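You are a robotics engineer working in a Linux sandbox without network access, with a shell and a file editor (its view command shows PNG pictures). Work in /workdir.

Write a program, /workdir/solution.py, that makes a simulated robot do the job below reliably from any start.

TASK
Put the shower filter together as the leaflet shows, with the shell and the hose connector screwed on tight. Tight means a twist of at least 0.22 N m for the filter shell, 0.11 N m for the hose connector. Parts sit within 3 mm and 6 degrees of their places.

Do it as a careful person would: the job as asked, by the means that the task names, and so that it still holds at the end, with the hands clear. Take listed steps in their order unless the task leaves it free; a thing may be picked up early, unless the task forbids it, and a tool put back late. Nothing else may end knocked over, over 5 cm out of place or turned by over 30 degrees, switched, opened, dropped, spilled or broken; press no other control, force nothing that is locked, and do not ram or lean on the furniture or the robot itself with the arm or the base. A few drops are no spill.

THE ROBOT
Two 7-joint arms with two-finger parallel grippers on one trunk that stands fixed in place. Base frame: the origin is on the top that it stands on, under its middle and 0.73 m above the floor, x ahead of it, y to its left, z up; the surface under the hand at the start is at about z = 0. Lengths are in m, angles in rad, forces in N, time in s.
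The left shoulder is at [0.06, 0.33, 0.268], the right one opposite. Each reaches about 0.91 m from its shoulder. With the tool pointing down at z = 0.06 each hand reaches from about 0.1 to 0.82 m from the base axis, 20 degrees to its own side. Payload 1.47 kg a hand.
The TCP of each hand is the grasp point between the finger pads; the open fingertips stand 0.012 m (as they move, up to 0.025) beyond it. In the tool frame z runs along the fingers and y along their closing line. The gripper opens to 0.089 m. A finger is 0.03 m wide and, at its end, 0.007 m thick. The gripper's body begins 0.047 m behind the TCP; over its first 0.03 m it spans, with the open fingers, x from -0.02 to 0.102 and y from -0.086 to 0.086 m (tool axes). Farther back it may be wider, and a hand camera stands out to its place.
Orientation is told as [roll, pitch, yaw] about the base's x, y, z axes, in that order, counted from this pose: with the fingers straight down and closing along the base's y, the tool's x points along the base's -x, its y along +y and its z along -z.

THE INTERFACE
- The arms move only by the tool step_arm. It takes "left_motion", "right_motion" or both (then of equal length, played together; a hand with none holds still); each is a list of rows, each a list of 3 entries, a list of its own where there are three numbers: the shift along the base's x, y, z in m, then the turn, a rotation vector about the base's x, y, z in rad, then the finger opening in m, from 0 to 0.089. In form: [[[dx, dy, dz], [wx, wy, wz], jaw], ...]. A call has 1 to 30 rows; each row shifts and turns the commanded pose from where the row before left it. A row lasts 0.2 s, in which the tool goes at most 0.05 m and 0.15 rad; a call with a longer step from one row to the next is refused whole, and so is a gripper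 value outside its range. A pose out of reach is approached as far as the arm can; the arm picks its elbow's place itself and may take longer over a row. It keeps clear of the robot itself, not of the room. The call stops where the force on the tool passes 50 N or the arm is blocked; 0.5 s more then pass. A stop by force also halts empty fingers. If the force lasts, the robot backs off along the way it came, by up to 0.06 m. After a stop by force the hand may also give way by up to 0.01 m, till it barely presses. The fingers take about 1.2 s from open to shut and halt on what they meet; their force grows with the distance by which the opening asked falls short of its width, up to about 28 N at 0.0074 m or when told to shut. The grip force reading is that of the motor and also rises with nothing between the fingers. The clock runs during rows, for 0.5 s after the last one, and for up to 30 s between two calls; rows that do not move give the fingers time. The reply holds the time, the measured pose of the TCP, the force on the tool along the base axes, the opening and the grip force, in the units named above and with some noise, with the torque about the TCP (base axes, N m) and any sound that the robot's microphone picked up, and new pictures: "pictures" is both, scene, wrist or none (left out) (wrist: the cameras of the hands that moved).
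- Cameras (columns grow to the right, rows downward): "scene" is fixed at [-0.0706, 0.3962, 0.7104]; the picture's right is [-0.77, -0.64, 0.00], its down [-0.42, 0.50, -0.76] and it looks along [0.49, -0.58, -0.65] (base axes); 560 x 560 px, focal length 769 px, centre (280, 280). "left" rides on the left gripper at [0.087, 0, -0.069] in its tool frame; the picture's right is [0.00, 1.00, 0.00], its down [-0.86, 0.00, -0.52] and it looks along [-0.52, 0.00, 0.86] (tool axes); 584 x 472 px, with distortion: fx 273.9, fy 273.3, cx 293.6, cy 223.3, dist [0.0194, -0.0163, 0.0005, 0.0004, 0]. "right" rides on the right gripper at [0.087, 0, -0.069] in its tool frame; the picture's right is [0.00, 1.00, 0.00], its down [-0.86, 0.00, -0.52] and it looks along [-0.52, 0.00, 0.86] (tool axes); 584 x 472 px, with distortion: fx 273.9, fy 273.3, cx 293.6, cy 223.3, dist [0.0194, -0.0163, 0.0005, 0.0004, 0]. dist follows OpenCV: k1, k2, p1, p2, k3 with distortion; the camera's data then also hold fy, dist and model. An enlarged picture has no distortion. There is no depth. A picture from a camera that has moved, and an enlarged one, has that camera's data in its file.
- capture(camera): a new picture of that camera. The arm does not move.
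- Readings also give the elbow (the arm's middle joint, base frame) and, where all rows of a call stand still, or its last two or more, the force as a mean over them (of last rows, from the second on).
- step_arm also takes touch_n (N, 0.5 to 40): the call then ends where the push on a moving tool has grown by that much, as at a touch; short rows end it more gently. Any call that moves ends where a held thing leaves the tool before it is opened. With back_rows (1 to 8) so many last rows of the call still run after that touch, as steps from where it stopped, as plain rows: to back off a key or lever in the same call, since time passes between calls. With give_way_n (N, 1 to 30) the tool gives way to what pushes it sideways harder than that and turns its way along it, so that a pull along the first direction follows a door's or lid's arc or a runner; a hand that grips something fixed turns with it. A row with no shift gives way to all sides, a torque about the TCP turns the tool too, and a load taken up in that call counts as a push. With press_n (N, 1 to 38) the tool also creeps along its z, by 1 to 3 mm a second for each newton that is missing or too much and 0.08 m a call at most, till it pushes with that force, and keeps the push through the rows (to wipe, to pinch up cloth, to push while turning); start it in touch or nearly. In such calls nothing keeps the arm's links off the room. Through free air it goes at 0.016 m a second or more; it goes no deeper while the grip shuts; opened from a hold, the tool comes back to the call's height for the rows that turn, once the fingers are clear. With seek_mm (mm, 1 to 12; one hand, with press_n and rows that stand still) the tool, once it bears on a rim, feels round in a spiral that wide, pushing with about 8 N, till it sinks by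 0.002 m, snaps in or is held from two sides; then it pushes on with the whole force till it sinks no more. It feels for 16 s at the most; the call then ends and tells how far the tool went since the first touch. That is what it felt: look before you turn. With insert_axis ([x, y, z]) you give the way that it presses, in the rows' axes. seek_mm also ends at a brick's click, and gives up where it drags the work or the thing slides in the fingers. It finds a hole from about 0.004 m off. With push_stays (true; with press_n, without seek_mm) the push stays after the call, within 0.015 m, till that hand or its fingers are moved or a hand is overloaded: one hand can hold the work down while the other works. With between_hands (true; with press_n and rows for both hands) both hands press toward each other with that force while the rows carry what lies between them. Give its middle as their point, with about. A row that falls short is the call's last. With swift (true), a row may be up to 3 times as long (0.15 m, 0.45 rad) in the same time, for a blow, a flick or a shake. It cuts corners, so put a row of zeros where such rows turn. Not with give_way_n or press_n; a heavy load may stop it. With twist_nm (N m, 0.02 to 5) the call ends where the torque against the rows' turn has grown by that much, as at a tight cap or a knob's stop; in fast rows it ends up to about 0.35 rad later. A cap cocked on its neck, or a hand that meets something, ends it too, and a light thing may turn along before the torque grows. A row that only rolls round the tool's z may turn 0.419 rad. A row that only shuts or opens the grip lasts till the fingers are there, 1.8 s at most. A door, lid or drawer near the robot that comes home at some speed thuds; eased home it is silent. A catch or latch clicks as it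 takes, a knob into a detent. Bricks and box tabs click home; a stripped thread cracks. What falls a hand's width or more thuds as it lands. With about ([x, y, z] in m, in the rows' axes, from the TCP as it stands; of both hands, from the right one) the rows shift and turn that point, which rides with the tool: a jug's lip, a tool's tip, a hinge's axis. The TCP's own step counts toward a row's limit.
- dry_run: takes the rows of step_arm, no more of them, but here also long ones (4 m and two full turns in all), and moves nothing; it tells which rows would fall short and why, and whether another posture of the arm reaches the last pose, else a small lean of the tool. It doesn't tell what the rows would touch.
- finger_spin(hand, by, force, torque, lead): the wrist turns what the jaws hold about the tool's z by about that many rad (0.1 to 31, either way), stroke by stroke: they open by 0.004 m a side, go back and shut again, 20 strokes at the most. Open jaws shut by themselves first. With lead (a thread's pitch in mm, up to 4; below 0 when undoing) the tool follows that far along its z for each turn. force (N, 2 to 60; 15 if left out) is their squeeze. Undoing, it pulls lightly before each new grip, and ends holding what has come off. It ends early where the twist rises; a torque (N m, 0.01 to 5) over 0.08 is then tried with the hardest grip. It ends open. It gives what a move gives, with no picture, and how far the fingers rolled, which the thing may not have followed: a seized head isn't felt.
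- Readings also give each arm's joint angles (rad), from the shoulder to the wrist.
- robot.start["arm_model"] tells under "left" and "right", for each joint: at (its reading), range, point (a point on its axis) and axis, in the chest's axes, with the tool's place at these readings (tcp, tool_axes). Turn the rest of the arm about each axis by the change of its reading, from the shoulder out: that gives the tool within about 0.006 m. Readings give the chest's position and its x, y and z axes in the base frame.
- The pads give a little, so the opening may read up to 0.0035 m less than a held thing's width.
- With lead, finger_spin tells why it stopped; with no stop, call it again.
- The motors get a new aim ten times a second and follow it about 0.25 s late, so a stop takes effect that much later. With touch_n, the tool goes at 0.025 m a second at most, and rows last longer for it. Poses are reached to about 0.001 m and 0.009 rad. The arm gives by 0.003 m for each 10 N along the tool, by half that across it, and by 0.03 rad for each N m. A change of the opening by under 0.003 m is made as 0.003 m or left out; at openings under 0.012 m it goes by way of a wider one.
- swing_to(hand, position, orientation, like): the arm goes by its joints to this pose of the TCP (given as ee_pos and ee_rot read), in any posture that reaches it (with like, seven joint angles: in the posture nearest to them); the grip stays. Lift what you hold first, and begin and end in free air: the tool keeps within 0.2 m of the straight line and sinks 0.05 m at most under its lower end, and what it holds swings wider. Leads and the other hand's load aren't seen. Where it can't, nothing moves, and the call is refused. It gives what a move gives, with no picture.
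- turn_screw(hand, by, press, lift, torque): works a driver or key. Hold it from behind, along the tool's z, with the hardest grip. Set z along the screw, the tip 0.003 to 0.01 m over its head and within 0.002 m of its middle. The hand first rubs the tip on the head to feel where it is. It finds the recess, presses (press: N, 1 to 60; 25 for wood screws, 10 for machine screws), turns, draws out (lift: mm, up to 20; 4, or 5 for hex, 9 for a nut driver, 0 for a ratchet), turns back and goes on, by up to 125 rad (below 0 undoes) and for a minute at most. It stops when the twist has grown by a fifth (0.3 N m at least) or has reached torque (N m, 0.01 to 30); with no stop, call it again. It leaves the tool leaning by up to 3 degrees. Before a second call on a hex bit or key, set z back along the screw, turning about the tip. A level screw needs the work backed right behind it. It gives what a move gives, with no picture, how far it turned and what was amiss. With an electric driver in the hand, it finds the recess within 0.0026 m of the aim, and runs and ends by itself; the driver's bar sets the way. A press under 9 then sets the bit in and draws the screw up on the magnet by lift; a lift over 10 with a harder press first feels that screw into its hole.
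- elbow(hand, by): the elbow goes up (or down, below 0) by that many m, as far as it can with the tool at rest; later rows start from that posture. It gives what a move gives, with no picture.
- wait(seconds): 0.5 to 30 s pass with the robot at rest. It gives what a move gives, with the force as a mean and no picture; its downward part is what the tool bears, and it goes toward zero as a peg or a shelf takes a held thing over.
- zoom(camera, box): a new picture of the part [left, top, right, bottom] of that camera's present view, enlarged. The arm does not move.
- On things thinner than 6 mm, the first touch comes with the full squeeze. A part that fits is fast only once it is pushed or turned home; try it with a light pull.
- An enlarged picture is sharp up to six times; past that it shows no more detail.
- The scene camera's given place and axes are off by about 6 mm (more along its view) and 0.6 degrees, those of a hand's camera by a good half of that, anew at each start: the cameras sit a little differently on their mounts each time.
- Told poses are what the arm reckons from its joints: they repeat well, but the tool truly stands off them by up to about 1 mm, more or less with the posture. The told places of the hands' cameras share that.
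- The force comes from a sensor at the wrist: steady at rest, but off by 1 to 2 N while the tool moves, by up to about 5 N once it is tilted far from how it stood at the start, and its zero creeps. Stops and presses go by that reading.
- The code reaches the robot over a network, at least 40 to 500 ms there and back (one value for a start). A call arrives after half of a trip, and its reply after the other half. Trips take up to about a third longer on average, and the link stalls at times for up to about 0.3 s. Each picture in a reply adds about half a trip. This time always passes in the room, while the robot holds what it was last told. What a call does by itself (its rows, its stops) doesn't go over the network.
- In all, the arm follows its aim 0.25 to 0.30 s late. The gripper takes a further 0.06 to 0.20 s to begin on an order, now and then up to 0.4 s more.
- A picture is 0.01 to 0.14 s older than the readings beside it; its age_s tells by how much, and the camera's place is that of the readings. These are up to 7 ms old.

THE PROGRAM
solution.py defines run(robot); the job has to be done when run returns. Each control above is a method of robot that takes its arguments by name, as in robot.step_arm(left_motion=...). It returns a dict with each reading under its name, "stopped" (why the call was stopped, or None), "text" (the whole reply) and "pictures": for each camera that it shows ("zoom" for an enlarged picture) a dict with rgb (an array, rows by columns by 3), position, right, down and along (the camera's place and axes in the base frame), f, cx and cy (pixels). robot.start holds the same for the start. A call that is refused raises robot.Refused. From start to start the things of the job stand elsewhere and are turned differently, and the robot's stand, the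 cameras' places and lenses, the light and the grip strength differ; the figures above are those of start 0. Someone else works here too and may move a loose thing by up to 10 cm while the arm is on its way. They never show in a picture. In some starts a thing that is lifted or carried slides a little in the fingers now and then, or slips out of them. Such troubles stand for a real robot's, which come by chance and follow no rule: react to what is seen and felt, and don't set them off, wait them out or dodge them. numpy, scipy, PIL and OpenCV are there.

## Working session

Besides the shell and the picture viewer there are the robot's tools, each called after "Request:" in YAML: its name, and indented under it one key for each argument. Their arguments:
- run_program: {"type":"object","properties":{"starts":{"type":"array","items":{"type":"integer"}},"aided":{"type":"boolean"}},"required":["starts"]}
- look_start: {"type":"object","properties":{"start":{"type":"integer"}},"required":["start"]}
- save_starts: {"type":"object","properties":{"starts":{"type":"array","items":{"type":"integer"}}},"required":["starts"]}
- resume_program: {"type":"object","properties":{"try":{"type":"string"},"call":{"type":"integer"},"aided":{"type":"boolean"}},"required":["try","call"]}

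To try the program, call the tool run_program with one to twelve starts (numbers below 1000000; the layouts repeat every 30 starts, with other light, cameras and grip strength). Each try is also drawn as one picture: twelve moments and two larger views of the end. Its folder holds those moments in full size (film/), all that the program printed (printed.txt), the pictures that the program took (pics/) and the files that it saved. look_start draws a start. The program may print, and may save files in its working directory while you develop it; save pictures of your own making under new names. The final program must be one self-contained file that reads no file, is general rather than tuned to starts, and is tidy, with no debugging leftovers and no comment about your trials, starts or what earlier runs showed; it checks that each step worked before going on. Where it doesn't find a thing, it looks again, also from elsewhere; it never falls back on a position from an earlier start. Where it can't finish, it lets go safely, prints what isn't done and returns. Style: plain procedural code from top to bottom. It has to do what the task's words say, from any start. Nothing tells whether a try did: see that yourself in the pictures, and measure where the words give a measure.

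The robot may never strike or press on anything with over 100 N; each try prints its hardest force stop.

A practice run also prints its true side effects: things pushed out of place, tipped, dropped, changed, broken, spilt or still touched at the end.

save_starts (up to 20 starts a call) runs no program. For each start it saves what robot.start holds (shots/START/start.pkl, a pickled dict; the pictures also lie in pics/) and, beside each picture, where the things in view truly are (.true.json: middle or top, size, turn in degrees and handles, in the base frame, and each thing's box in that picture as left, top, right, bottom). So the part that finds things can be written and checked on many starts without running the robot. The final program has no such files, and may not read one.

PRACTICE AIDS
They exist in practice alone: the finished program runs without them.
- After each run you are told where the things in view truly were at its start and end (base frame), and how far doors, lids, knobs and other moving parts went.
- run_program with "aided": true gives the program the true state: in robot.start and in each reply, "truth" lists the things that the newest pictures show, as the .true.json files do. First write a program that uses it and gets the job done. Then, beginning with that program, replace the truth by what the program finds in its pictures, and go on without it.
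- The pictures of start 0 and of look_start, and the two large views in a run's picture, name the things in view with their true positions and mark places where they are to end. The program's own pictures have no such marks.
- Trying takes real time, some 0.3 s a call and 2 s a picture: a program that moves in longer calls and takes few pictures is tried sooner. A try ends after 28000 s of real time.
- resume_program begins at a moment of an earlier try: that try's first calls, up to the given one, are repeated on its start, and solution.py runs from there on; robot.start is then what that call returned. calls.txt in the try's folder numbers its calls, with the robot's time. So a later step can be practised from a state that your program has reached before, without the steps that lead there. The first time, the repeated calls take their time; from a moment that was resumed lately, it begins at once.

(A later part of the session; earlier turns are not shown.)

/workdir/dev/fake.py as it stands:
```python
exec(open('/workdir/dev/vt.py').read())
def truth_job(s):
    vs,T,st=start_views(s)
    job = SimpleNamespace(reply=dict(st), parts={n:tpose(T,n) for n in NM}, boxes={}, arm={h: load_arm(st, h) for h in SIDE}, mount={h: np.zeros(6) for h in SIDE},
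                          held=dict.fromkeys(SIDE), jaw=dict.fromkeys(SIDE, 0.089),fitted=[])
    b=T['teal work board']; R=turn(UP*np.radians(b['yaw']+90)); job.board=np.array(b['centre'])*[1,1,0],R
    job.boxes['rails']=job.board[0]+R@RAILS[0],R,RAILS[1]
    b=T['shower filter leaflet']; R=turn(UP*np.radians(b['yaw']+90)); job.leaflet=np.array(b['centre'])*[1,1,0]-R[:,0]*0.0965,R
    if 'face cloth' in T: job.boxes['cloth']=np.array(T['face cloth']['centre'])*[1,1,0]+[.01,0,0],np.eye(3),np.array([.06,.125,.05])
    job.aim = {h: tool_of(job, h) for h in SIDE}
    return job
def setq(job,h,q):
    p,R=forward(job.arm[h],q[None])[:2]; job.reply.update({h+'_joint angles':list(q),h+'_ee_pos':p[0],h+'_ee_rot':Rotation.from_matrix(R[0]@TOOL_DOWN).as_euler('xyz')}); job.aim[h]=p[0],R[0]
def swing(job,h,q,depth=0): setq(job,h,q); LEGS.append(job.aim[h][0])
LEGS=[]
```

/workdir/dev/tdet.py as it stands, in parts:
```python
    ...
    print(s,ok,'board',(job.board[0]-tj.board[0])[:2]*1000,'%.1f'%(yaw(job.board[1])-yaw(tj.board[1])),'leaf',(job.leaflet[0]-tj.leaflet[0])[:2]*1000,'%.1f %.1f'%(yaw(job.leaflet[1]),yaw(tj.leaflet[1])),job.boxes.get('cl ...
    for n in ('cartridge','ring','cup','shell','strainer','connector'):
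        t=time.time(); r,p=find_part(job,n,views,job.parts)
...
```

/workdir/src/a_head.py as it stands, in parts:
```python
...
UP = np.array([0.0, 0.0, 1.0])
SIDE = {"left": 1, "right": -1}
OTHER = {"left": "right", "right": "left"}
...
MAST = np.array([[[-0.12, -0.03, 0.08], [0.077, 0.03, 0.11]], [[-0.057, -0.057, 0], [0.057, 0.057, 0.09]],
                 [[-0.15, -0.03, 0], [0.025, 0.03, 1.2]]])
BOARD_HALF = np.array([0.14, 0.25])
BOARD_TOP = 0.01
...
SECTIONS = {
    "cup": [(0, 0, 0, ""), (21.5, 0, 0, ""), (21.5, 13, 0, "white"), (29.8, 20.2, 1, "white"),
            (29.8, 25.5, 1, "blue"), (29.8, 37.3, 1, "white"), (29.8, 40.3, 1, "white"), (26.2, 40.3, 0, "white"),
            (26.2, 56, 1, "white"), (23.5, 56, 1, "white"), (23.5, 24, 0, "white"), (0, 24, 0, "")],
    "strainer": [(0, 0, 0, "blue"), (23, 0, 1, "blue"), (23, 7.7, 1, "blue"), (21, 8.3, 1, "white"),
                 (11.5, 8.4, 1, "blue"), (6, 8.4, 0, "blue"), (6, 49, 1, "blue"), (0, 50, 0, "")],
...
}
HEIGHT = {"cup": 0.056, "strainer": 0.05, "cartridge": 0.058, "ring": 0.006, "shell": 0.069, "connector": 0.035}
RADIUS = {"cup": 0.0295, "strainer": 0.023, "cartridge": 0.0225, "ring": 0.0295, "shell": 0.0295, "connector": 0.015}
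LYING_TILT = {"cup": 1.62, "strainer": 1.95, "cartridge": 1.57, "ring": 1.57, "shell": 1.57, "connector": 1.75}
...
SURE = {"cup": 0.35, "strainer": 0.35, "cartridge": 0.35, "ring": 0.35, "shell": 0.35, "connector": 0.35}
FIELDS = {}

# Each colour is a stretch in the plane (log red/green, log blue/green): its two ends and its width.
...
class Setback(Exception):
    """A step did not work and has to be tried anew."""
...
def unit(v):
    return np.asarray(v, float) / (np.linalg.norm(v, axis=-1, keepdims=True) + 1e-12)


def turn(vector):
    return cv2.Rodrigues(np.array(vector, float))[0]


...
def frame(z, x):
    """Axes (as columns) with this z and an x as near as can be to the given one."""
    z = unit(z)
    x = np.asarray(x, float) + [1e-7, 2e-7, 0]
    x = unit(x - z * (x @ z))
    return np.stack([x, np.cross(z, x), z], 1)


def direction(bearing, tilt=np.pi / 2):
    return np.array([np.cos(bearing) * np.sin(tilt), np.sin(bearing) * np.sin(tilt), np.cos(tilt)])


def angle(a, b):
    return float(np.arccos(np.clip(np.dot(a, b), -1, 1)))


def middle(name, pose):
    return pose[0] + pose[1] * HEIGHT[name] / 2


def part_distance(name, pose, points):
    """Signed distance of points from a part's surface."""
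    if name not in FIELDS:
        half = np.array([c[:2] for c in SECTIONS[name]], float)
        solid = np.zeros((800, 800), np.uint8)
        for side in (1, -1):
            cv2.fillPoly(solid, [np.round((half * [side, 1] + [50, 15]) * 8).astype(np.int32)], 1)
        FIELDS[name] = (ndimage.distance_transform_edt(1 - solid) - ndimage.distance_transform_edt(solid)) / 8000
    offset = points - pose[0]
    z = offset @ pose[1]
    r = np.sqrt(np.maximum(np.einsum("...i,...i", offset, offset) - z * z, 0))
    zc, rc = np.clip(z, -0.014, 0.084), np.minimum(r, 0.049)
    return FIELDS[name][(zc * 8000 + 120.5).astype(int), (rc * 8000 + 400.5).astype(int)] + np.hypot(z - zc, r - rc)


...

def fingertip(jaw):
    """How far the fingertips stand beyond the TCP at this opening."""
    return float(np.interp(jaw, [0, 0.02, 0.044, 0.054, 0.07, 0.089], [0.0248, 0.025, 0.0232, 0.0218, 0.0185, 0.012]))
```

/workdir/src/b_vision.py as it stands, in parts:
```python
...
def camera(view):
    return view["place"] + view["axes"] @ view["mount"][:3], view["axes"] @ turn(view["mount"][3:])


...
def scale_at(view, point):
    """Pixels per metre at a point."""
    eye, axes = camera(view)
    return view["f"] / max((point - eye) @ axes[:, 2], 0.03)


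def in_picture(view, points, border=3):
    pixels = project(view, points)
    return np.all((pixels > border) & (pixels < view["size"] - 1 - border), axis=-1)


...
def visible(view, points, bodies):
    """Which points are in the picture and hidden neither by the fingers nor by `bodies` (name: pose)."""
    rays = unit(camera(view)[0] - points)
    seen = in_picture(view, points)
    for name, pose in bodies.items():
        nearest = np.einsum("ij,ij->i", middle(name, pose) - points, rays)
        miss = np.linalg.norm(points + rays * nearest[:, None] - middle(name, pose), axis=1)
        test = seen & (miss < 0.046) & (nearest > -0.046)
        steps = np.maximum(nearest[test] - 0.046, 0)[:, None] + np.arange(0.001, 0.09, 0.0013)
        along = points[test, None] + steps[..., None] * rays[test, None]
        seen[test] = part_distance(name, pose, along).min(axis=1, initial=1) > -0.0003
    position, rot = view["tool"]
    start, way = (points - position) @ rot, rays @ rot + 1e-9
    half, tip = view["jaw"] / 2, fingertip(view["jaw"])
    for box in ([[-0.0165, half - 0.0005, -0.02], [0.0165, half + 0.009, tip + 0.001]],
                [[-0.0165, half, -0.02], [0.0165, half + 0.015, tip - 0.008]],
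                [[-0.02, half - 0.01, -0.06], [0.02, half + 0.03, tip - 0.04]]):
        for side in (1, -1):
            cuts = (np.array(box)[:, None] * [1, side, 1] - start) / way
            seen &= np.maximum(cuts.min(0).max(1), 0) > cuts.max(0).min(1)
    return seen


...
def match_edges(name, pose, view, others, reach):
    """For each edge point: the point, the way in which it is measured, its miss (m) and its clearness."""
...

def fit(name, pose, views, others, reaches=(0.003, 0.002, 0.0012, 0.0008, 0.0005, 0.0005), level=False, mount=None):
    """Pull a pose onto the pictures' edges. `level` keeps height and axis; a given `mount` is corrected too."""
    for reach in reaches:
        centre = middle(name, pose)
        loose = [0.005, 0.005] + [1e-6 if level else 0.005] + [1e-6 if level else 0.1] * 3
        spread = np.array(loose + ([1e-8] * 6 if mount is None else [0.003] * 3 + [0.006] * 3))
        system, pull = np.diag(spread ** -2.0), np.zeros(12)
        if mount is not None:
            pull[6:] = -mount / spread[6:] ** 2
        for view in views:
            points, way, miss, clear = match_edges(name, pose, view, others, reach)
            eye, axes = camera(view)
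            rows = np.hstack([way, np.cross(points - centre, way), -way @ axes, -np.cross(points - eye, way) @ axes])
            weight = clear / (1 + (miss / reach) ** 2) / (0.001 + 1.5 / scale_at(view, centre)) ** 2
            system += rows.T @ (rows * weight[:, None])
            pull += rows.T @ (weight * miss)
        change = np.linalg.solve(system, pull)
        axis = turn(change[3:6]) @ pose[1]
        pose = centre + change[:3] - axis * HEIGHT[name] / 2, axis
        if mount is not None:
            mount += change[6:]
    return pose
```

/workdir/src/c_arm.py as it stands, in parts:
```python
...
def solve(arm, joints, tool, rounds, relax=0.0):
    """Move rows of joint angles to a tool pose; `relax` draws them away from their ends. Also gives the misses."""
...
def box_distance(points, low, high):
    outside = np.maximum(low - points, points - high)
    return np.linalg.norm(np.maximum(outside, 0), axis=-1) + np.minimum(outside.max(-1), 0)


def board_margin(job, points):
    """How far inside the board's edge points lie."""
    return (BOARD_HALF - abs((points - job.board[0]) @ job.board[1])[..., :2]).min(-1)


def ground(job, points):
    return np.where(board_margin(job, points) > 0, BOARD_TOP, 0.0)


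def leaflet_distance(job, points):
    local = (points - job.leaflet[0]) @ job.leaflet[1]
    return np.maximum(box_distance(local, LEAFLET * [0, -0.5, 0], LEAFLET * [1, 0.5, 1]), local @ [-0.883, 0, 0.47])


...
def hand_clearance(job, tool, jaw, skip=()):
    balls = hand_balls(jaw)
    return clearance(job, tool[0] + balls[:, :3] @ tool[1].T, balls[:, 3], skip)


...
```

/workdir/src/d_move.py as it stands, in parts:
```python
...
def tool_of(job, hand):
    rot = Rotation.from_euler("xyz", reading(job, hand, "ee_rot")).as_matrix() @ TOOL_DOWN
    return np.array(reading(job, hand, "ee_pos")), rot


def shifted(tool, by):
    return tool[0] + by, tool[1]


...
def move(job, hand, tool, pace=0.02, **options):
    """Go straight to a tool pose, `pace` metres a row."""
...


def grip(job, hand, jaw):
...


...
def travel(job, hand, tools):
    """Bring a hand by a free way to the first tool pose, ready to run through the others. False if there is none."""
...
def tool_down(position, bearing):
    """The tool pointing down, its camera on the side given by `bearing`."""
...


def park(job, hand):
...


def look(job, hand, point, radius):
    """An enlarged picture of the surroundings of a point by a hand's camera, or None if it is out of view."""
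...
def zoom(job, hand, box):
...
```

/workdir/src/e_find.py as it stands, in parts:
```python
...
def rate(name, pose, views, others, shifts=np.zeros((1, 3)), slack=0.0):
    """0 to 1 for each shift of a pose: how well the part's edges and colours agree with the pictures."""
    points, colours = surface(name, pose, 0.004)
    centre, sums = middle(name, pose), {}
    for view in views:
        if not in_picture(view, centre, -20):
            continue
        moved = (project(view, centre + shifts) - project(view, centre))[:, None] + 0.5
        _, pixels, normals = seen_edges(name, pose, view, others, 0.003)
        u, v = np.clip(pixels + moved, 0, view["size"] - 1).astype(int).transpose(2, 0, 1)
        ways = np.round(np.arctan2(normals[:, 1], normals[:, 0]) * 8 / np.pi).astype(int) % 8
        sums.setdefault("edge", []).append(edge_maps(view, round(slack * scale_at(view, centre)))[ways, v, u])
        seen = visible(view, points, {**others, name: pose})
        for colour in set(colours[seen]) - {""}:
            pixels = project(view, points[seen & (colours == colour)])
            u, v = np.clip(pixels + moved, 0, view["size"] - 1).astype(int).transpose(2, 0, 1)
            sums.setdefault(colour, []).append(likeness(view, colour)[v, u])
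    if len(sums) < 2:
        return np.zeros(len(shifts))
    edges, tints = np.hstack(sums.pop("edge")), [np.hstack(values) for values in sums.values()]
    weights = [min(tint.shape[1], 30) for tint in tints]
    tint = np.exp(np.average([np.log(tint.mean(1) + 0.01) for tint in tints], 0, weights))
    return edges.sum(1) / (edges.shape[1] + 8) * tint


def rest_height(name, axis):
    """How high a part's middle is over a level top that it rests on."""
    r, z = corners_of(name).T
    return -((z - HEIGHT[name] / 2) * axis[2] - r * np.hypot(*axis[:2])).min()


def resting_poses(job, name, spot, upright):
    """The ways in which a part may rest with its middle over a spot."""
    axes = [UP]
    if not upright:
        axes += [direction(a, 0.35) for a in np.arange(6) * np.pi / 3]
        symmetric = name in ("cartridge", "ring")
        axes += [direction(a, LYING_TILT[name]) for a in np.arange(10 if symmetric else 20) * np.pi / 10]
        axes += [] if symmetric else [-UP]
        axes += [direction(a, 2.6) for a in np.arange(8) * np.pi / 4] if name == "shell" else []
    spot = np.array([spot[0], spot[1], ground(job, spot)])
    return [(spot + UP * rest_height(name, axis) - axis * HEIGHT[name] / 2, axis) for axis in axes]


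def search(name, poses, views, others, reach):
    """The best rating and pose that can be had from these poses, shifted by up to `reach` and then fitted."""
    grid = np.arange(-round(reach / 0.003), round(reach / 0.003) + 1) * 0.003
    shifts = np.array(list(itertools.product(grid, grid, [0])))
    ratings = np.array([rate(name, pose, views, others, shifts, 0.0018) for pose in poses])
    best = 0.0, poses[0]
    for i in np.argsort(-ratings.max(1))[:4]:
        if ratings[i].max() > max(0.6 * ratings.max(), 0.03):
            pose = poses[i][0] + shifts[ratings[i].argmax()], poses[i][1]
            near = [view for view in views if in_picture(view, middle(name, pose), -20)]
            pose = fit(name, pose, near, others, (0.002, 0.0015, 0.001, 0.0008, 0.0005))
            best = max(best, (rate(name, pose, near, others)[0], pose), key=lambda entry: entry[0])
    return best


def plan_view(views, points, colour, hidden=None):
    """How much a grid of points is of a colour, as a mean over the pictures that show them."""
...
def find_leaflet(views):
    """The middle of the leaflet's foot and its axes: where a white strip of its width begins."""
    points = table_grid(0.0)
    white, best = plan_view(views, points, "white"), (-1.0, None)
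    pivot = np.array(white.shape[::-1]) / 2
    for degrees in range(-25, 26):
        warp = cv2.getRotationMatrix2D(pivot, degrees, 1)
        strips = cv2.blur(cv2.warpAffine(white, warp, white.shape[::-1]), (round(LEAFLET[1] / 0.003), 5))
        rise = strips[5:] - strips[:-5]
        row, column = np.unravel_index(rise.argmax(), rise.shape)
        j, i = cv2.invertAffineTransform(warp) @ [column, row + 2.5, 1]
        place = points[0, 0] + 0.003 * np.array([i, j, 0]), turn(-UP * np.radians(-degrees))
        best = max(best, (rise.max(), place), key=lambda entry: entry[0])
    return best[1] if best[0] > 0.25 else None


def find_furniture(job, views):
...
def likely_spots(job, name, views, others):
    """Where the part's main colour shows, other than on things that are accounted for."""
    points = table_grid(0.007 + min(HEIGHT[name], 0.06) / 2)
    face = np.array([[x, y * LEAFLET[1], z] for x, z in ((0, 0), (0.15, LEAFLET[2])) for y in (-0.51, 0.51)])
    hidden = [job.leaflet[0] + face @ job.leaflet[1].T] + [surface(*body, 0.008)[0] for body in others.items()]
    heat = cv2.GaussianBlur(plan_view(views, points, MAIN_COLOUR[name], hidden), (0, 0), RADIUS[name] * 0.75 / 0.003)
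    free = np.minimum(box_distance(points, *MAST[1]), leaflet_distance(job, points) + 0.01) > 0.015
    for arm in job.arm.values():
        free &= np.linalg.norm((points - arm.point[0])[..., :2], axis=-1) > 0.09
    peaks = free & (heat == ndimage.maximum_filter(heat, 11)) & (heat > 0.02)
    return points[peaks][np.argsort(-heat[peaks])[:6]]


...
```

View /tmp/a.png

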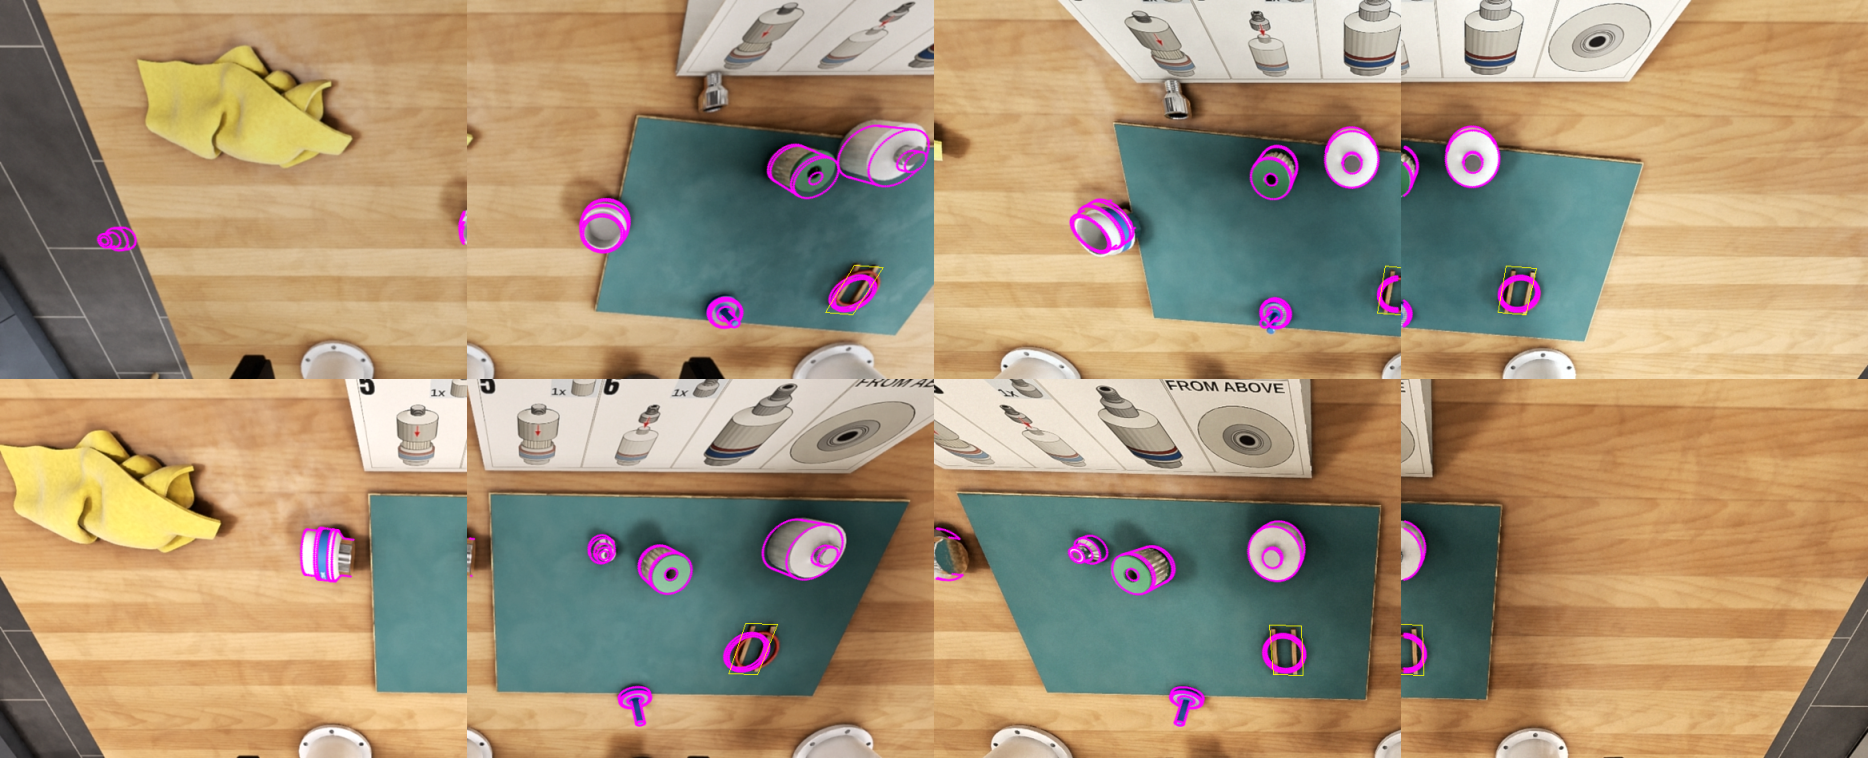

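```bash
cd /workdir && python - <<'E'
s=open('src/e_find.py').read()
s=s.replace("turn(-UP * np.radians(-degrees))","turn(-UP * np.radians(degrees))")
s=s.replace('''    spot = np.array([spot[0], spot[1], ground(job, spot)])
''','''    spot = np.array([spot[0], spot[1], support(job, spot)])
''').replace('''def resting_poses(''','''def support(job, spot):
    """The height of the table, the board or its rails under a spot."""
    at, axes, half = job.boxes["rails"]
    return half[2] if np.all((abs((spot - at) @ axes) < half * 0.8)[:2]) else float(ground(job, spot))


def resting_poses(''')
a=s.index("    free = np.minimum(box_distance(points, *MAST[1])")
s=s[:a]+'''    wood = ndimage.binary_opening(plan_view(views, points, "wood") > 0.4, iterations=3)
    table = cv2.fillConvexPoly(np.zeros(wood.shape, np.uint8), cv2.convexHull(cv2.findNonZero(np.uint8(wood))), 1)
    free = ndimage.binary_erosion(table, iterations=5)
    free &= np.minimum(box_distance(points, *MAST[1]), leaflet_distance(job, points) + 0.01) > 0.015
    for arm in job.arm.values():
        free &= np.linalg.norm((points - arm.point[0])[..., :2], axis=-1) > 0.1
    peaks = free & (heat == ndimage.maximum_filter(heat, 11)) & (heat > 0.02)
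    return points[peaks][np.argsort(-heat[peaks])[:6]]


def nearest_view(views, point):
    return min(views, key=lambda view: np.linalg.norm(camera(view)[0] - point) - in_picture(view, point, 45))


def find_part(job, name, views, others):
    """Rating and pose of a loose part anywhere on the table."""
    found = [(0.0, None)]
    for spot in likely_spots(job, name, views, others):
        found.append(search(name, resting_poses(job, name, spot), [nearest_view(views, spot)], others, 0.027))
    return max(found, key=lambda entry: entry[0])


'''
a=s.index("def resting_poses("); b=s.index("    spot = np.array([spot[0]")
s=s[:a]+'''def resting_poses(job, name, spot):
    """The ways in which a part may rest with its middle over a spot."""
    symmetric = name in ("cartridge", "ring")
    axes = [UP] + [direction(a, 0.35) for a in np.arange(6) * np.pi / 3] + ([] if symmetric else [-UP])
    axes += [direction(a, LYING_TILT[name]) for a in np.arange(10 if symmetric else 20) * np.pi / 10]
    axes += [direction(a, 2.6) for a in np.arange(8) * np.pi / 4] if name == "shell" else []
'''+s[b:]
open('src/e_find.py','w').write(s)
E
python dev/tdet.py runs/016_start{2,26,0,17,24,12}
```

```text
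2 True board [1.11 4.59] 0.0 leaf [-1.08  3.94] -2.0 -2.0 (array([0.47, 0.5 , 0.  ]), array([0.07, 0.13, 0.05])) 0.8s
    cartridge 0.57 [ -1.96   4.93 -10.53] tilt 3/0 1.9s
    ring      0.70 [ 1.64 -0.31  1.39] tilt 3/0 1.1s
    cup       0.31 [0.99 8.28 3.72] tilt 180/0 3.1s
    shell     0.63 [ 1.59 -0.23  5.11] tilt 1/0 3.8s
    strainer  0.69 [-1.19  7.45 -4.44] tilt 1/0 1.9s
    connector 0.50 [ 0.57  7.9  -2.29] tilt 2/0 1.6s
26 True board [-1.  -5.5] 0.0 leaf [ 0.38 -5.79] 3.0 2.0 (array([0.47, 0.39, 0.  ]), array([0.06, 0.12, 0.05])) 0.8s
    cartridge 0.64 [ -9.76 -10.32 -13.04] tilt 1/0 1.8s
    ring      0.74 [ 3.87 -2.49 -0.06] tilt 2/0 1.2s
    cup       0.58 [ 1.92 -4.44 -3.57] tilt 1/0 2.8s
    shell     0.68 [ 4.53 -3.36 -1.1 ] tilt 0/0 3.7s
    strainer  0.59 [-6.84 -5.3  -0.42] tilt 2/0 1.9s
    connector 0.45 [ 4.62 -3.28  4.58] tilt 1/0 1.8s
0 True board [-3.43 -1.26] -0.7 leaf [ -4. -10.] 0.0 0.0 (array([0.48, 0.39, 0.  ]), array([0.06, 0.12, 0.05])) 0.8s
    cartridge 0.60 [-6.07 -2.99 -0.55] tilt 3/0 1.6s
    ring      0.74 [-5.23 -3.12  4.79] tilt 1/0 1.4s
    cup       0.39 [ 4.77 -2.99 -3.87] tilt 18/18 2.7s
    shell     0.64 [-4.9  -3.86  3.24] tilt 1/0 3.1s
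    strainer  0.58 [-9.17 -1.63 -4.25] tilt 1/0 1.8s
    connector 0.35 [-7.06 -8.29  5.14] tilt 101/109 1.2s
17 True board [-3.22  4.08] -0.1 leaf [-3.  7.] 0.0 0.0 (array([0.47, 0.54, 0.  ]), array([0.06, 0.12, 0.05])) 0.8s
    cartridge 0.64 [ -7.08  -5.01 -15.98] tilt 1/0 1.7s
    ring      0.77 [-3.64  7.81  4.11] tilt 2/0 1.5s
    cup       0.46 [-3.38  0.11 -1.45] tilt 91/90 2.8s
    shell     0.77 [-4.96  7.4  -0.62] tilt 1/0 3.9s
    strainer  0.40 [-2.17  0.61  0.51] tilt 23/24 1.6s
    connector 0.50 [-2.64  0.22 -1.82] tilt 3/0 1.6s
24 True board [-1.5 -1. ] 0.0 leaf [-3.01  3.32] 0.0 -1.0 (array([0.42, 0.5 , 0.  ]), array([0.06, 0.12, 0.05])) 0.8s
    cartridge 0.59 [ -9.03  -2.73 -15.8 ] tilt 1/0 2.1s
    ring      0.75 [-2.04 -2.99  0.26] tilt 2/0 1.3s
    cup       0.70 [-1.13 -2.76  2.45] tilt 0/0 3.3s
    shell     0.73 [-1.06 -2.42  0.67] tilt 1/0 3.9s
    strainer  0.40 [ 1.38 -5.11  6.34] tilt 18/18 1.8s
    connector 0.50 [-2.41 -1.16 -2.03] tilt 0/0 1.3s
12 True board [-0.32 -3.94] 0.1 leaf [0.87 1.31] 1.0 0.0 (array([0.47, 0.49, 0.  ]), array([0.06, 0.12, 0.05])) 0.7s
    cartridge 0.60 [ -4.76  -7.2  -13.93] tilt 2/0 1.6s
    ring      0.72 [2.03 3.77 8.61] tilt 1/0 1.1s
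    cup       0.40 [3.6 4.1 6.8] tilt 2/0 3.0s
    shell     0.78 [ 4.9   3.73 12.25] tilt 1/0 3.5s
    strainer  0.68 [-3.38  8.36  0.28] tilt 1/0 1.6s
    connector 0.46 [1.38 6.53 1.61] tilt 1/0 1.5s
```

View /tmp/a.png

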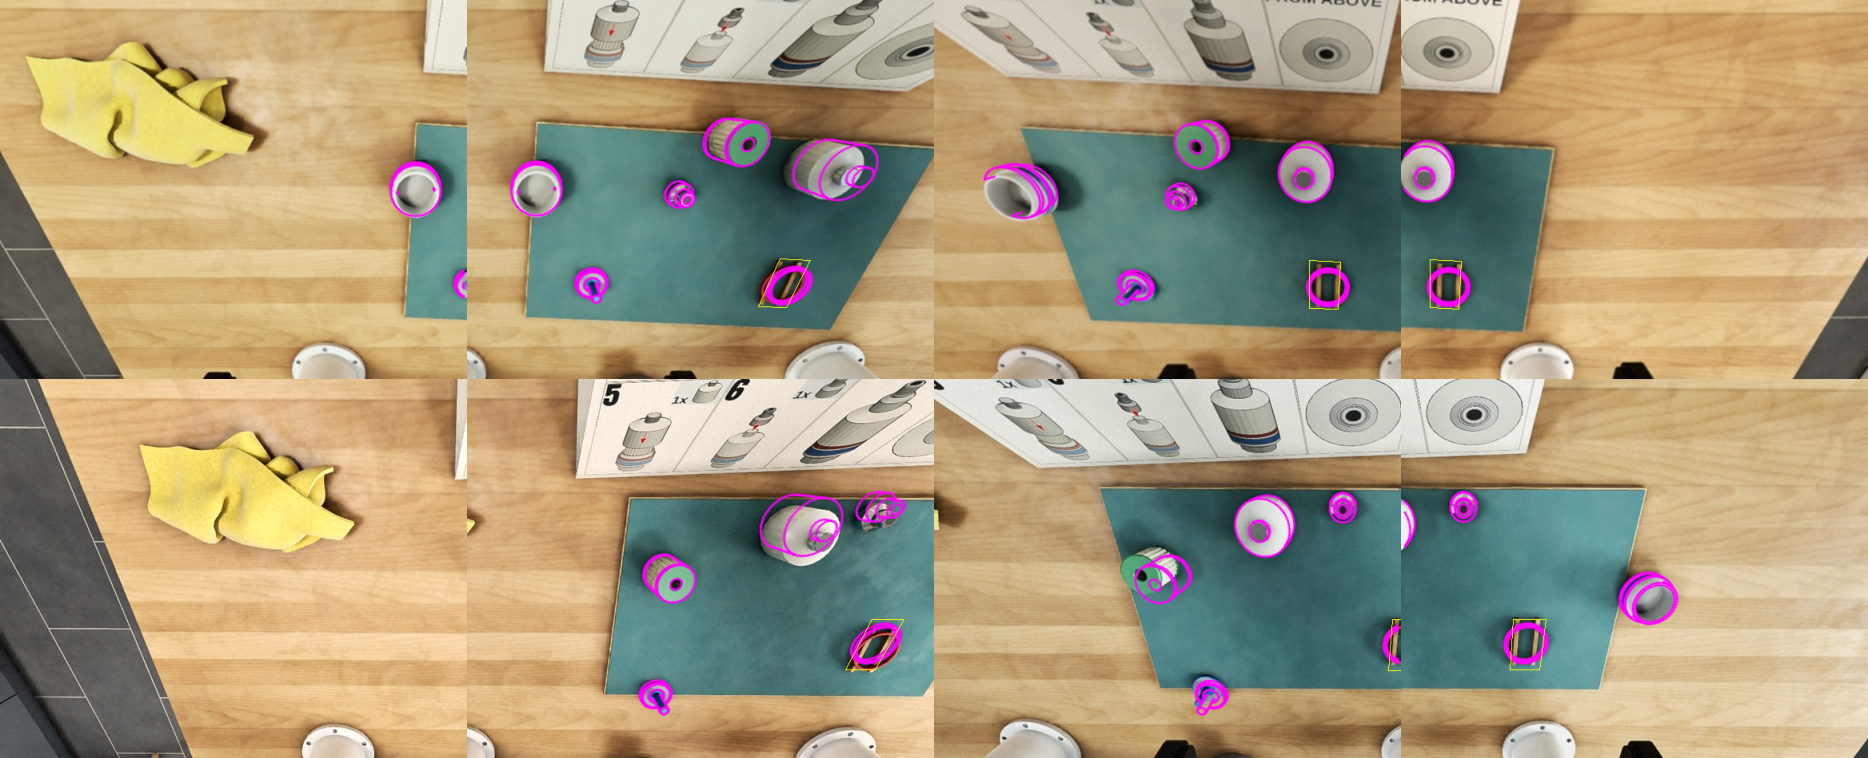

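```bash
cd /workdir && python - <<'E'
import re
s=open('src/a_head.py').read()
a=s.index('HEIGHT = {'); b=s.index('FIELDS = {}')
s=s[:a]+'''ORDER = ["strainer", "cartridge", "ring", "shell", "connector"]
STAGES = ["cup"] + [f"cup with {name}" for name in ORDER]
SEAT = {"cup": 0.0, "strainer": 0.024, "cartridge": 0.032, "ring": 0.04, "shell": 0.046, "connector": 0.106}

# Height, radius, main colour, tilt when lying, and the grasp: width, height on the part, depth behind the fingertips.
SIZES = {
    "cup": (0.056, 0.03, "white", 1.6, 0.059, 0.034, 0.011),
    "strainer": (0.05, 0.023, "blue", 1.95, 0.012, 0.042, 0.008),
    "cartridge": (0.058, 0.0225, "green", 1.57, 0.045, 0.042, 0.011),
    "ring": (0.006, 0.03, "red", 1.57, 0.035, 0.003, 0.002),
    "shell": (0.069, 0.03, "white", 1.57, 0.059, 0.036, 0.012),
    "connector": (0.035, 0.015, "steel", 1.8, 0.03, 0.01, 0.007),
    "cup with strainer": (0.074, 0.03, "white", 1.6, 0.059, 0.034, 0.011),
    "cup with cartridge": (0.09, 0.03, "green", 1.65, 0.059, 0.036, 0.008),
    "cup with ring": (0.09, 0.03, "green", 1.6, 0.059, 0.036, 0.008),
    "cup with shell": (0.115, 0.03, "white", 1.57, 0.059, 0.08, 0.012),
    "cup with connector": (0.141, 0.03, "white", 1.57, 0.059, 0.089, 0.009),
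}
HEIGHT, RADIUS, MAIN_COLOUR, LYING_TILT, WIDTH, GRASP_HEIGHT, GRASP_DEPTH = (
    dict(zip(SIZES, column)) for column in zip(*SIZES.values()))
'''+s[b:]
a=s.index('def part_distance'); b=s.index('def fingertip')
s=s[:a]+'''def sections(name):
    """The half sections (corners in m, edge flags, colours) of a part or of the cup with the parts fitted so far."""
    seats = {name: 0} if name in SECTIONS else {part: SEAT[part] for part in ["cup"] + ORDER[:STAGES.index(name)]}
    columns = [(seat, *zip(*SECTIONS[part])) for part, seat in seats.items()]
    return [(np.column_stack([r, z]) / 1000 + [0, seat], np.array(edge, bool), tint) for seat, r, z, edge, tint in columns]


def part_distance(name, pose, points):
    """Signed distance of points from a part's surface."""
    if name not in FIELDS:
        solid = np.zeros((1400, 800), np.uint8)
        for (corners, _, _), side in itertools.product(sections(name), (1, -1)):
            cv2.fillPoly(solid, [np.round(corners * [side, 1] * 8000 + [400, 120]).astype(np.int32)], 1)
        FIELDS[name] = (ndimage.distance_transform_edt(1 - solid) - ndimage.distance_transform_edt(solid)) / 8000
    offset = points - pose[0]
    z = offset @ pose[1]
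    r = np.sqrt(np.maximum(np.einsum("...i,...i", offset, offset) - z * z, 0))
    zc, rc = np.clip(z, -0.014, 0.159), np.minimum(r, 0.049)
    near = FIELDS[name][(zc * 8000 + 120.5).astype(int), (rc * 8000 + 400.5).astype(int)]
    far = np.hypot(np.maximum(r - RADIUS[name], 0), z - np.clip(z, 0, HEIGHT[name]))
    return np.where(far > 0.01, np.maximum(near, far), near)


def circles(corners, spacing):
    """Points about `spacing` apart on circles (radius, height), their tangents and their circle's index."""
    counts = np.maximum(4, (2 * np.pi * corners[:, 0] / spacing).astype(int))
    index = np.repeat(np.arange(len(corners)), counts)
    phi = np.concatenate([np.arange(n) * 2 * np.pi / n for n in counts])
    r, z = corners[index].T
    return np.stack([r * np.cos(phi), r * np.sin(phi), z], 1), np.stack([-np.sin(phi), np.cos(phi), 0 * z], 1), index


def surface(name, pose, spacing):
    """Points spread over a part's faces, with the colour and the outward normal of each."""
    rings, colours, slopes = [], [], []
    for corners, _, tints in sections(name):
        for a, b, tint in zip(corners, np.roll(corners, -1, 0), tints):
            n = max(1, round(np.linalg.norm(b - a) / spacing))
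            rings += [a + (b - a) * (i + 0.5) / n for i in range(n)]
            colours += [tint] * n
            slopes += [unit(b - a)] * n
    points, tangents, index = circles(np.array(rings), spacing)
    dr, dz = np.array(slopes)[index].T[..., None]
    axes = frame(pose[1], [1, 0, 0])
    return pose[0] + points @ axes.T, np.array(colours)[index], (np.cross(tangents, UP) * dz - UP * dr) @ axes.T


def outline(name, pose, eye, spacing):
    """Points and tangents of a part's edges and of its silhouette as seen from `eye`."""
    axes = frame(pose[1], eye - pose[0])
    ex, _, ez = (eye - pose[0]) @ axes
    lines = []
    for corners, edges, _ in sections(name):
        lines.append(circles(corners[edges], spacing)[:2])
        for a, b in zip(corners, np.roll(corners, -1, 0)):
            dr, dz = b - a
            cos = (dz * a[0] + dr * (ez - a[1])) / (dz * ex + 1e-12)
            if dz > 0.002 and abs(cos) < 1 and a[0] > 0:
                n = max(1, round(np.hypot(dr, dz) / spacing))
                r, z = (a + np.outer((np.arange(n) + 0.5) / n, b - a)).T
                for sin in np.sqrt(1 - cos * cos) * np.array([1, -1]):
                    lines.append((np.stack([r * cos, r * sin, z], 1), np.tile(unit([dr * cos, dr * sin, dz]), (n, 1))))
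    points, tangents = (np.concatenate(column) for column in zip(*lines))
    return pose[0] + points @ axes.T, tangents @ axes.T


def rest_height(name, axis):
    """How high a part's middle is over a level top that it rests on."""
    r, z = np.vstack([section[0] for section in sections(name)]).T
    return -((z - HEIGHT[name] / 2) * axis[2] - r * np.hypot(*axis[:2])).min()


'''+s[b:]
open('src/a_head.py','w').write(s)

s=open('src/b_vision.py').read()
s=s.replace('''        test = seen & (miss < 0.046) & (nearest > -0.046)
        steps = np.maximum(nearest[test] - 0.046, 0)[:, None] + np.arange(0.001, 0.09, 0.0013)
''','''        size = np.hypot(RADIUS[name], HEIGHT[name] / 2)
        test = seen & (miss < size) & (nearest > -size)
        steps = np.maximum(nearest[test] - size, 0)[:, None] + np.arange(0.001, 2 * size, 0.0013)
''')
a=s.index('def fit(')
s=s[:a]+'''def fit(name, pose, views, others, loose=FREE, mount=None, reaches=(0.002, 0.0015, 0.001, 0.0007, 0.0005, 0.0005)):
    """Pull a pose onto the pictures' edges; `loose` is its doubt (sideways, up, tilt). Corrects a given `mount` too."""
    spread = np.r_[np.repeat(loose, [2, 1, 3]), np.repeat([1e-8, 1e-8] if mount is None else [0.003, 0.006], 3)]
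    moved = np.r_[np.zeros(6), np.zeros(6) if mount is None else mount]
    for reach in reaches:
        centre = middle(name, pose)
        system, pull = np.diag(spread ** -2.0), -moved / spread ** 2
        for view in views:
            points, way, miss, clear = match_edges(name, pose, view, others, reach)
            eye, axes = camera(view)
            rows = np.hstack([way, np.cross(points - centre, way), -way @ axes, -np.cross(points - eye, way) @ axes])
            weight = clear / (1 + (miss / reach) ** 2) / (0.001 + 1.5 / scale_at(view, centre)) ** 2
            system += rows.T @ (rows * weight[:, None])
            pull += rows.T @ (weight * miss)
        change = np.linalg.solve(system, pull)
        moved += change
        axis = turn(change[3:6]) @ pose[1]
        pose = centre + change[:3] - axis * HEIGHT[name] / 2, axis
        if mount is not None:
            mount += change[6:]
    return pose


'''
open('src/b_vision.py','w').write(s)
s=open('src/a_head.py').read()
s=s.replace("FIELDS = {}\n","FREE, LEVEL = (0.004, 0.003, 0.15), (0.004, 1e-6, 1e-6)\nFIELDS = {}\n",1)
open('src/a_head.py','w').write(s)

s=open('src/e_find.py').read()
s=s.replace("points, colours = surface(name, pose, 0.004)","points, colours, outward = surface(name, pose, 0.004)")
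s=s.replace('''        seen = visible(view, points, {**others, name: pose})
''','''        seen = ((unit(camera(view)[0] - points) * outward).sum(1) > 0.3) & (colours != "")
        seen[seen] = visible(view, points[seen], {**others, name: pose})
''').replace('set(colours[seen]) - {""}','set(colours[seen])')
a=s.index('def rest_height'); b=s.index('def resting_poses')
s=s[:a]+'''def support(job, points):
    """The height of the table, the board or its rails under points."""
    at, axes, half = job.boxes["rails"]
    return np.where(np.all((abs((points - at) @ axes) < half * 0.8)[..., :2], axis=-1), half[2], ground(job, points))


'''+s[b:]
s=s.replace("near, others, (0.002, 0.0015, 0.001, 0.0008, 0.0005))","near, others)")
a=s.index('def find_part')
s=s[:a]+'''def find_part(job, name, views, others):
    """Rating and pose of a part anywhere on the table, or on the cup if it is the next to go there."""
    found = [(0.0, None)]
    for spot in likely_spots(job, name, views, others):
        view = nearest_view(views, spot)
        poses = resting_poses(job, name, spot)
        for i, pose in enumerate(poses):
            poses[i] = along_ray(view, (pose[0] + spot - middle(name, pose), pose[1]), pose[0][2])
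        rating, pose = search(name, poses, [view], others, 0.027)
        low = support(job, middle(name, pose)) + rest_height(name, pose[1]) - pose[1][2] * HEIGHT[name] / 2
        found.append((rating, along_ray(view, pose, low)))
    if [name] == ORDER[job.stage:][:1] and STAGES[job.stage] in others:
        foot = others[STAGES[job.stage]][0]
        found.append(search(name, poses_on_cup(name, foot), [nearest_view(views, foot)], others, 0.009))
    return max(found, key=lambda entry: entry[0])


def along_ray(view, pose, height):
    """A pose slid along the line of sight till its foot is at this height."""
    ray = pose[0] - camera(view)[0]
    return pose[0] + ray * (height - pose[0][2]) / ray[2], pose[1]


def poses_on_cup(name, foot):
    """The ways in which a part may sit on the cup: home, too high or cocked."""
    axes = [UP] + [direction(a, 0.27) for a in np.arange(8) * np.pi / 4]
    return [(foot + UP * (SEAT[name] + HEIGHT[name] / 2 + high) - axis * HEIGHT[name] / 2, axis)
            for high in (0, 0.009, 0.02, 0.032, 0.048) for axis in (axes if high else [UP])]


def survey(job):
    """Look over the table with both hands, from other places if need be, and find all that is not yet fitted."""
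    rank = ["cartridge", "ring", "shell", "strainer", "connector"]
    wanted = [STAGES[job.stage]] + [name for name in rank if name in ORDER[job.stage:]]
    found = {}
    for _ in STATIONS:
        x, y, z, bearing = STATIONS[job.surveys % len(STATIONS)]
        job.surveys += 1
        hands = sorted(SIDE, key=lambda hand: SIDE[hand] * tool_of(job, hand)[0][1])
        hands = [hand for hand in hands if travel(job, hand, [tool_down([x, SIDE[hand] * y, z], SIDE[hand] * bearing)])]
        views = []
        for hand in hands:
            grip(job, hand, OPEN)
            views += [zoom(job, hand, box) for box in ([0, 0, 330, 280], [254, 0, 584, 280])]
        if not job.boxes and not find_furniture(job, views):
            continue
        for name in wanted:
            if name not in found:
                rating, pose = find_part(job, name, views, found)
                found.update({name: pose} if rating > SEEN else {})
        job.parts.update(found)
        if len(found) == len(wanted):
            break
    job.parts = found
    for name in [STAGES[job.stage]] + ORDER[job.stage:][:1]:
        if name not in found:
            raise Setback(f"the {name} is not to be seen")


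def besides(job, name):
    return {other: pose for other, pose in job.parts.items() if other != name}


def stands(pose):
    return angle(pose[1], UP) < 0.06 and pose[0][2] < 0.022


def refine(job, name, poses, views, reach):
    """Rating and pose of a part near known poses; a standing part is put level on what it stands on."""
    rating, pose = search(name, poses, views, besides(job, name), reach)
    if name in ("cartridge", "ring") and pose[1][2] < 0:
        pose = pose[0] + pose[1] * HEIGHT[name], -pose[1]
    if stands(pose):
        tops = support(job, pose[0] + 0.008 * np.array([direction(a) for a in np.arange(6)]))
        pose = along_ray(views[0], (pose[0], UP), tops[abs(tops - pose[0][2]).argmin()])
        pose = fit(name, pose, views, besides(job, name), LEVEL)[0], UP
    return rating, pose


def examine(job, hand, name):
    """Measure a part from where the hand is, with a second look from beside if it does not stand plainly."""
    centre = middle(name, job.parts[name])
    views = [look(job, hand, centre, 0.07)]
    if views[0] is None:
        raise Setback(f"the {name} is out of view")
    rating, pose = refine(job, name, [job.parts[name]], views, 0.015)
    if rating < CLEAR or not stands(pose):
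        here = job.aim[hand]
        asides = [shifted(here, here[1][:, 1] * side + UP * 0.02) for side in (0.06, -0.06)]
        aside = max(asides, key=lambda tool: hand_clearance(job, tool, job.jaw[hand]))
        if hand_clearance(job, aside, job.jaw[hand]) > 0.01 and not job.held[hand]:
            move(job, hand, aside)
            views += filter(None, [look(job, hand, centre, 0.07)])
            move(job, hand, here)
        rating, pose = refine(job, name, [pose] + resting_poses(job, name, centre), views, 0.027)
    if rating < SEEN:
        raise Setback(f"the {name} is not where it was seen")
    job.parts[name] = pose


def examine_neighbours(job, hand, name):
    near = [other for other, pose in besides(job, name).items() if np.linalg.norm(pose[0] - job.parts[name][0]) < 0.14]
    views = [zoom(job, hand, [60, 0, 524, 380])] if near else []
    for other in near:
        rating, pose = refine(job, other, [job.parts[other]], views, 0.015)
        if rating > CLEAR and stands(pose):
            job.parts[other] = pose


def calibrate(job, hand):
    """Find how a hand's camera sits on its mount, from looks at one standing part from all round."""
    def fitness(name):
        foot, axis = job.parts[name]
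        doubt = (angle(axis, UP) > 0.15) + (abs(board_margin(job, foot)) < 0.02) + (name == "connector") / 2
        return doubt + np.linalg.norm(foot - [0.27, SIDE[hand] * 0.1, 0])

    name = min(job.parts, key=fitness)
    foot, views, poses = job.parts[name][0], [], []
    park(job, OTHER[hand])
    for bearing, ahead, aside, high in ((-1.3, 0, 0, 0.24), (-0.4, 0.04, 0.06, 0.15), (0.6, -0.03, -0.05, 0.16),
                                        (1.6, 0.03, 0, 0.14), (2.7, 0, 0.04, 0.2), (2.9, 0, -0.04, 0.14)):
        tool = tool_down(foot + UP * high, -SIDE[hand] * bearing)
        if travel(job, hand, [shifted(tool, tool[1] @ [ahead, aside, 0])]):
            view = look(job, hand, middle(name, job.parts[name]), 0.06)
            rating, pose = refine(job, name, [(foot, UP)], [view], 0.018)
            if rating < SEEN:
                raise Setback(f"the {name} is not where it was seen")
            views.append(view)
            poses.append(pose)
    if len(views) < 3:
        raise Setback(f"the {hand} hand cannot look round the {name}")
    pose = np.mean([pose[0] for pose in poses], 0), unit(np.mean([pose[1] for pose in poses], 0))
    if stands(pose):
        pose = np.array([*pose[0][:2], support(job, pose[0])]), UP
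    reaches = 0.004, 0.004, 0.003, 0.002, 0.0015, 0.001, 0.0007, 0.0005, 0.0005
    pose = fit(name, pose, views, besides(job, name), LEVEL if stands(pose) else FREE, job.mount[hand], reaches)
    if min(rate(name, pose, [view], besides(job, name), slack=0.0007)[0] for view in views) < SEEN:
        job.mount[hand][:] = 0
        raise Setback(f"the looks at the {name} do not agree")
    job.parts[name] = pose


'''
open('src/e_find.py','w').write(s)
s=open('src/a_head.py').read()
s=s.replace("FIELDS = {}\n","SEEN, CLEAR = 0.25, 0.42\nFIELDS = {}\n",1).replace("BOARD_HALF =","OPEN = 0.089\nSTATIONS = [(0.41, 0.2, 0.42, 0.0), (0.33, 0.26, 0.36, 0.9), (0.42, 0.38, 0.38, 0.0), (0.33, 0.22, 0.4, -2.6)]\nBOARD_HALF =",1)
open('src/a_head.py','w').write(s)
E
python - <<'E'
s=open('/workdir/dev/fake.py').read().replace("fitted=[]","stage=0,surveys=0"); open('/workdir/dev/fake.py','w').write(s)
s=open('/workdir/dev/tdet.py').read().replace("('cartridge','ring','cup',","('cup','cartridge','ring',"); open('/workdir/dev/tdet.py','w').write(s)
E
python dev/tdet.py runs/016_start{2,0,17}
```

```text
2 True board [1.11 4.59] 0.0 leaf [-1.08  3.94] -2.0 -2.0 (array([0.47, 0.5 , 0.  ]), array([0.07, 0.13, 0.05])) 0.9s
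    cup       0.82 [0.63 8.31 0.47] tilt 179/0 3.1s
    cartridge 0.72 [-0.38  1.21  1.46] tilt 4/0 1.7s
    ring      0.68 [ 1.86 -0.36  0.56] tilt 2/0 1.2s
    shell     0.75 [ 0.51  0.27 -0.3 ] tilt 0/0 3.0s
    strainer  0.68 [1.24 8.61 0.24] tilt 1/0 1.9s
    connector 0.50 [3.06 8.69 0.86] tilt 6/0 1.3s
0 True board [-3.43 -1.26] -0.7 leaf [ -4. -10.] 0.0 0.0 (array([0.48, 0.39, 0.  ]), array([0.06, 0.12, 0.05])) 0.8s
    cup       0.73 [  86.17 -315.82    6.92] tilt 176/18 2.2s
    cartridge 0.78 [-5.76 -3.24  0.99] tilt 3/0 1.1s
    ring      0.76 [-8.02 -3.88  0.04] tilt 1/0 1.3s
    shell     0.62 [-88.67 305.73 -10.09] tilt 151/0 2.3s
    strainer  0.58 [-6.32 -2.63  0.3 ] tilt 1/0 1.6s
    connector 0.38 [-3.72 -5.02  1.06] tilt 102/109 1.0s
17 True board [-3.22  4.08] -0.1 leaf [-3.  7.] 0.0 0.0 (array([0.47, 0.54, 0.  ]), array([0.06, 0.12, 0.05])) 0.7s
    cup       0.83 [   2.01 -415.47   13.33] tilt 169/90 2.6s
    cartridge 0.67 [-3.48 -0.11  0.52] tilt 1/0 1.1s
    ring      0.77 [-5.68  8.43  0.11] tilt 1/0 1.4s
    shell     0.80 [-4.44  6.93  0.16] tilt 1/0 2.5s
    strainer  0.40 [-2.47  0.29  0.06] tilt 23/24 1.7s
    connector 0.55 [-10.32 177.58 -13.72] tilt 100/0 1.4s
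```

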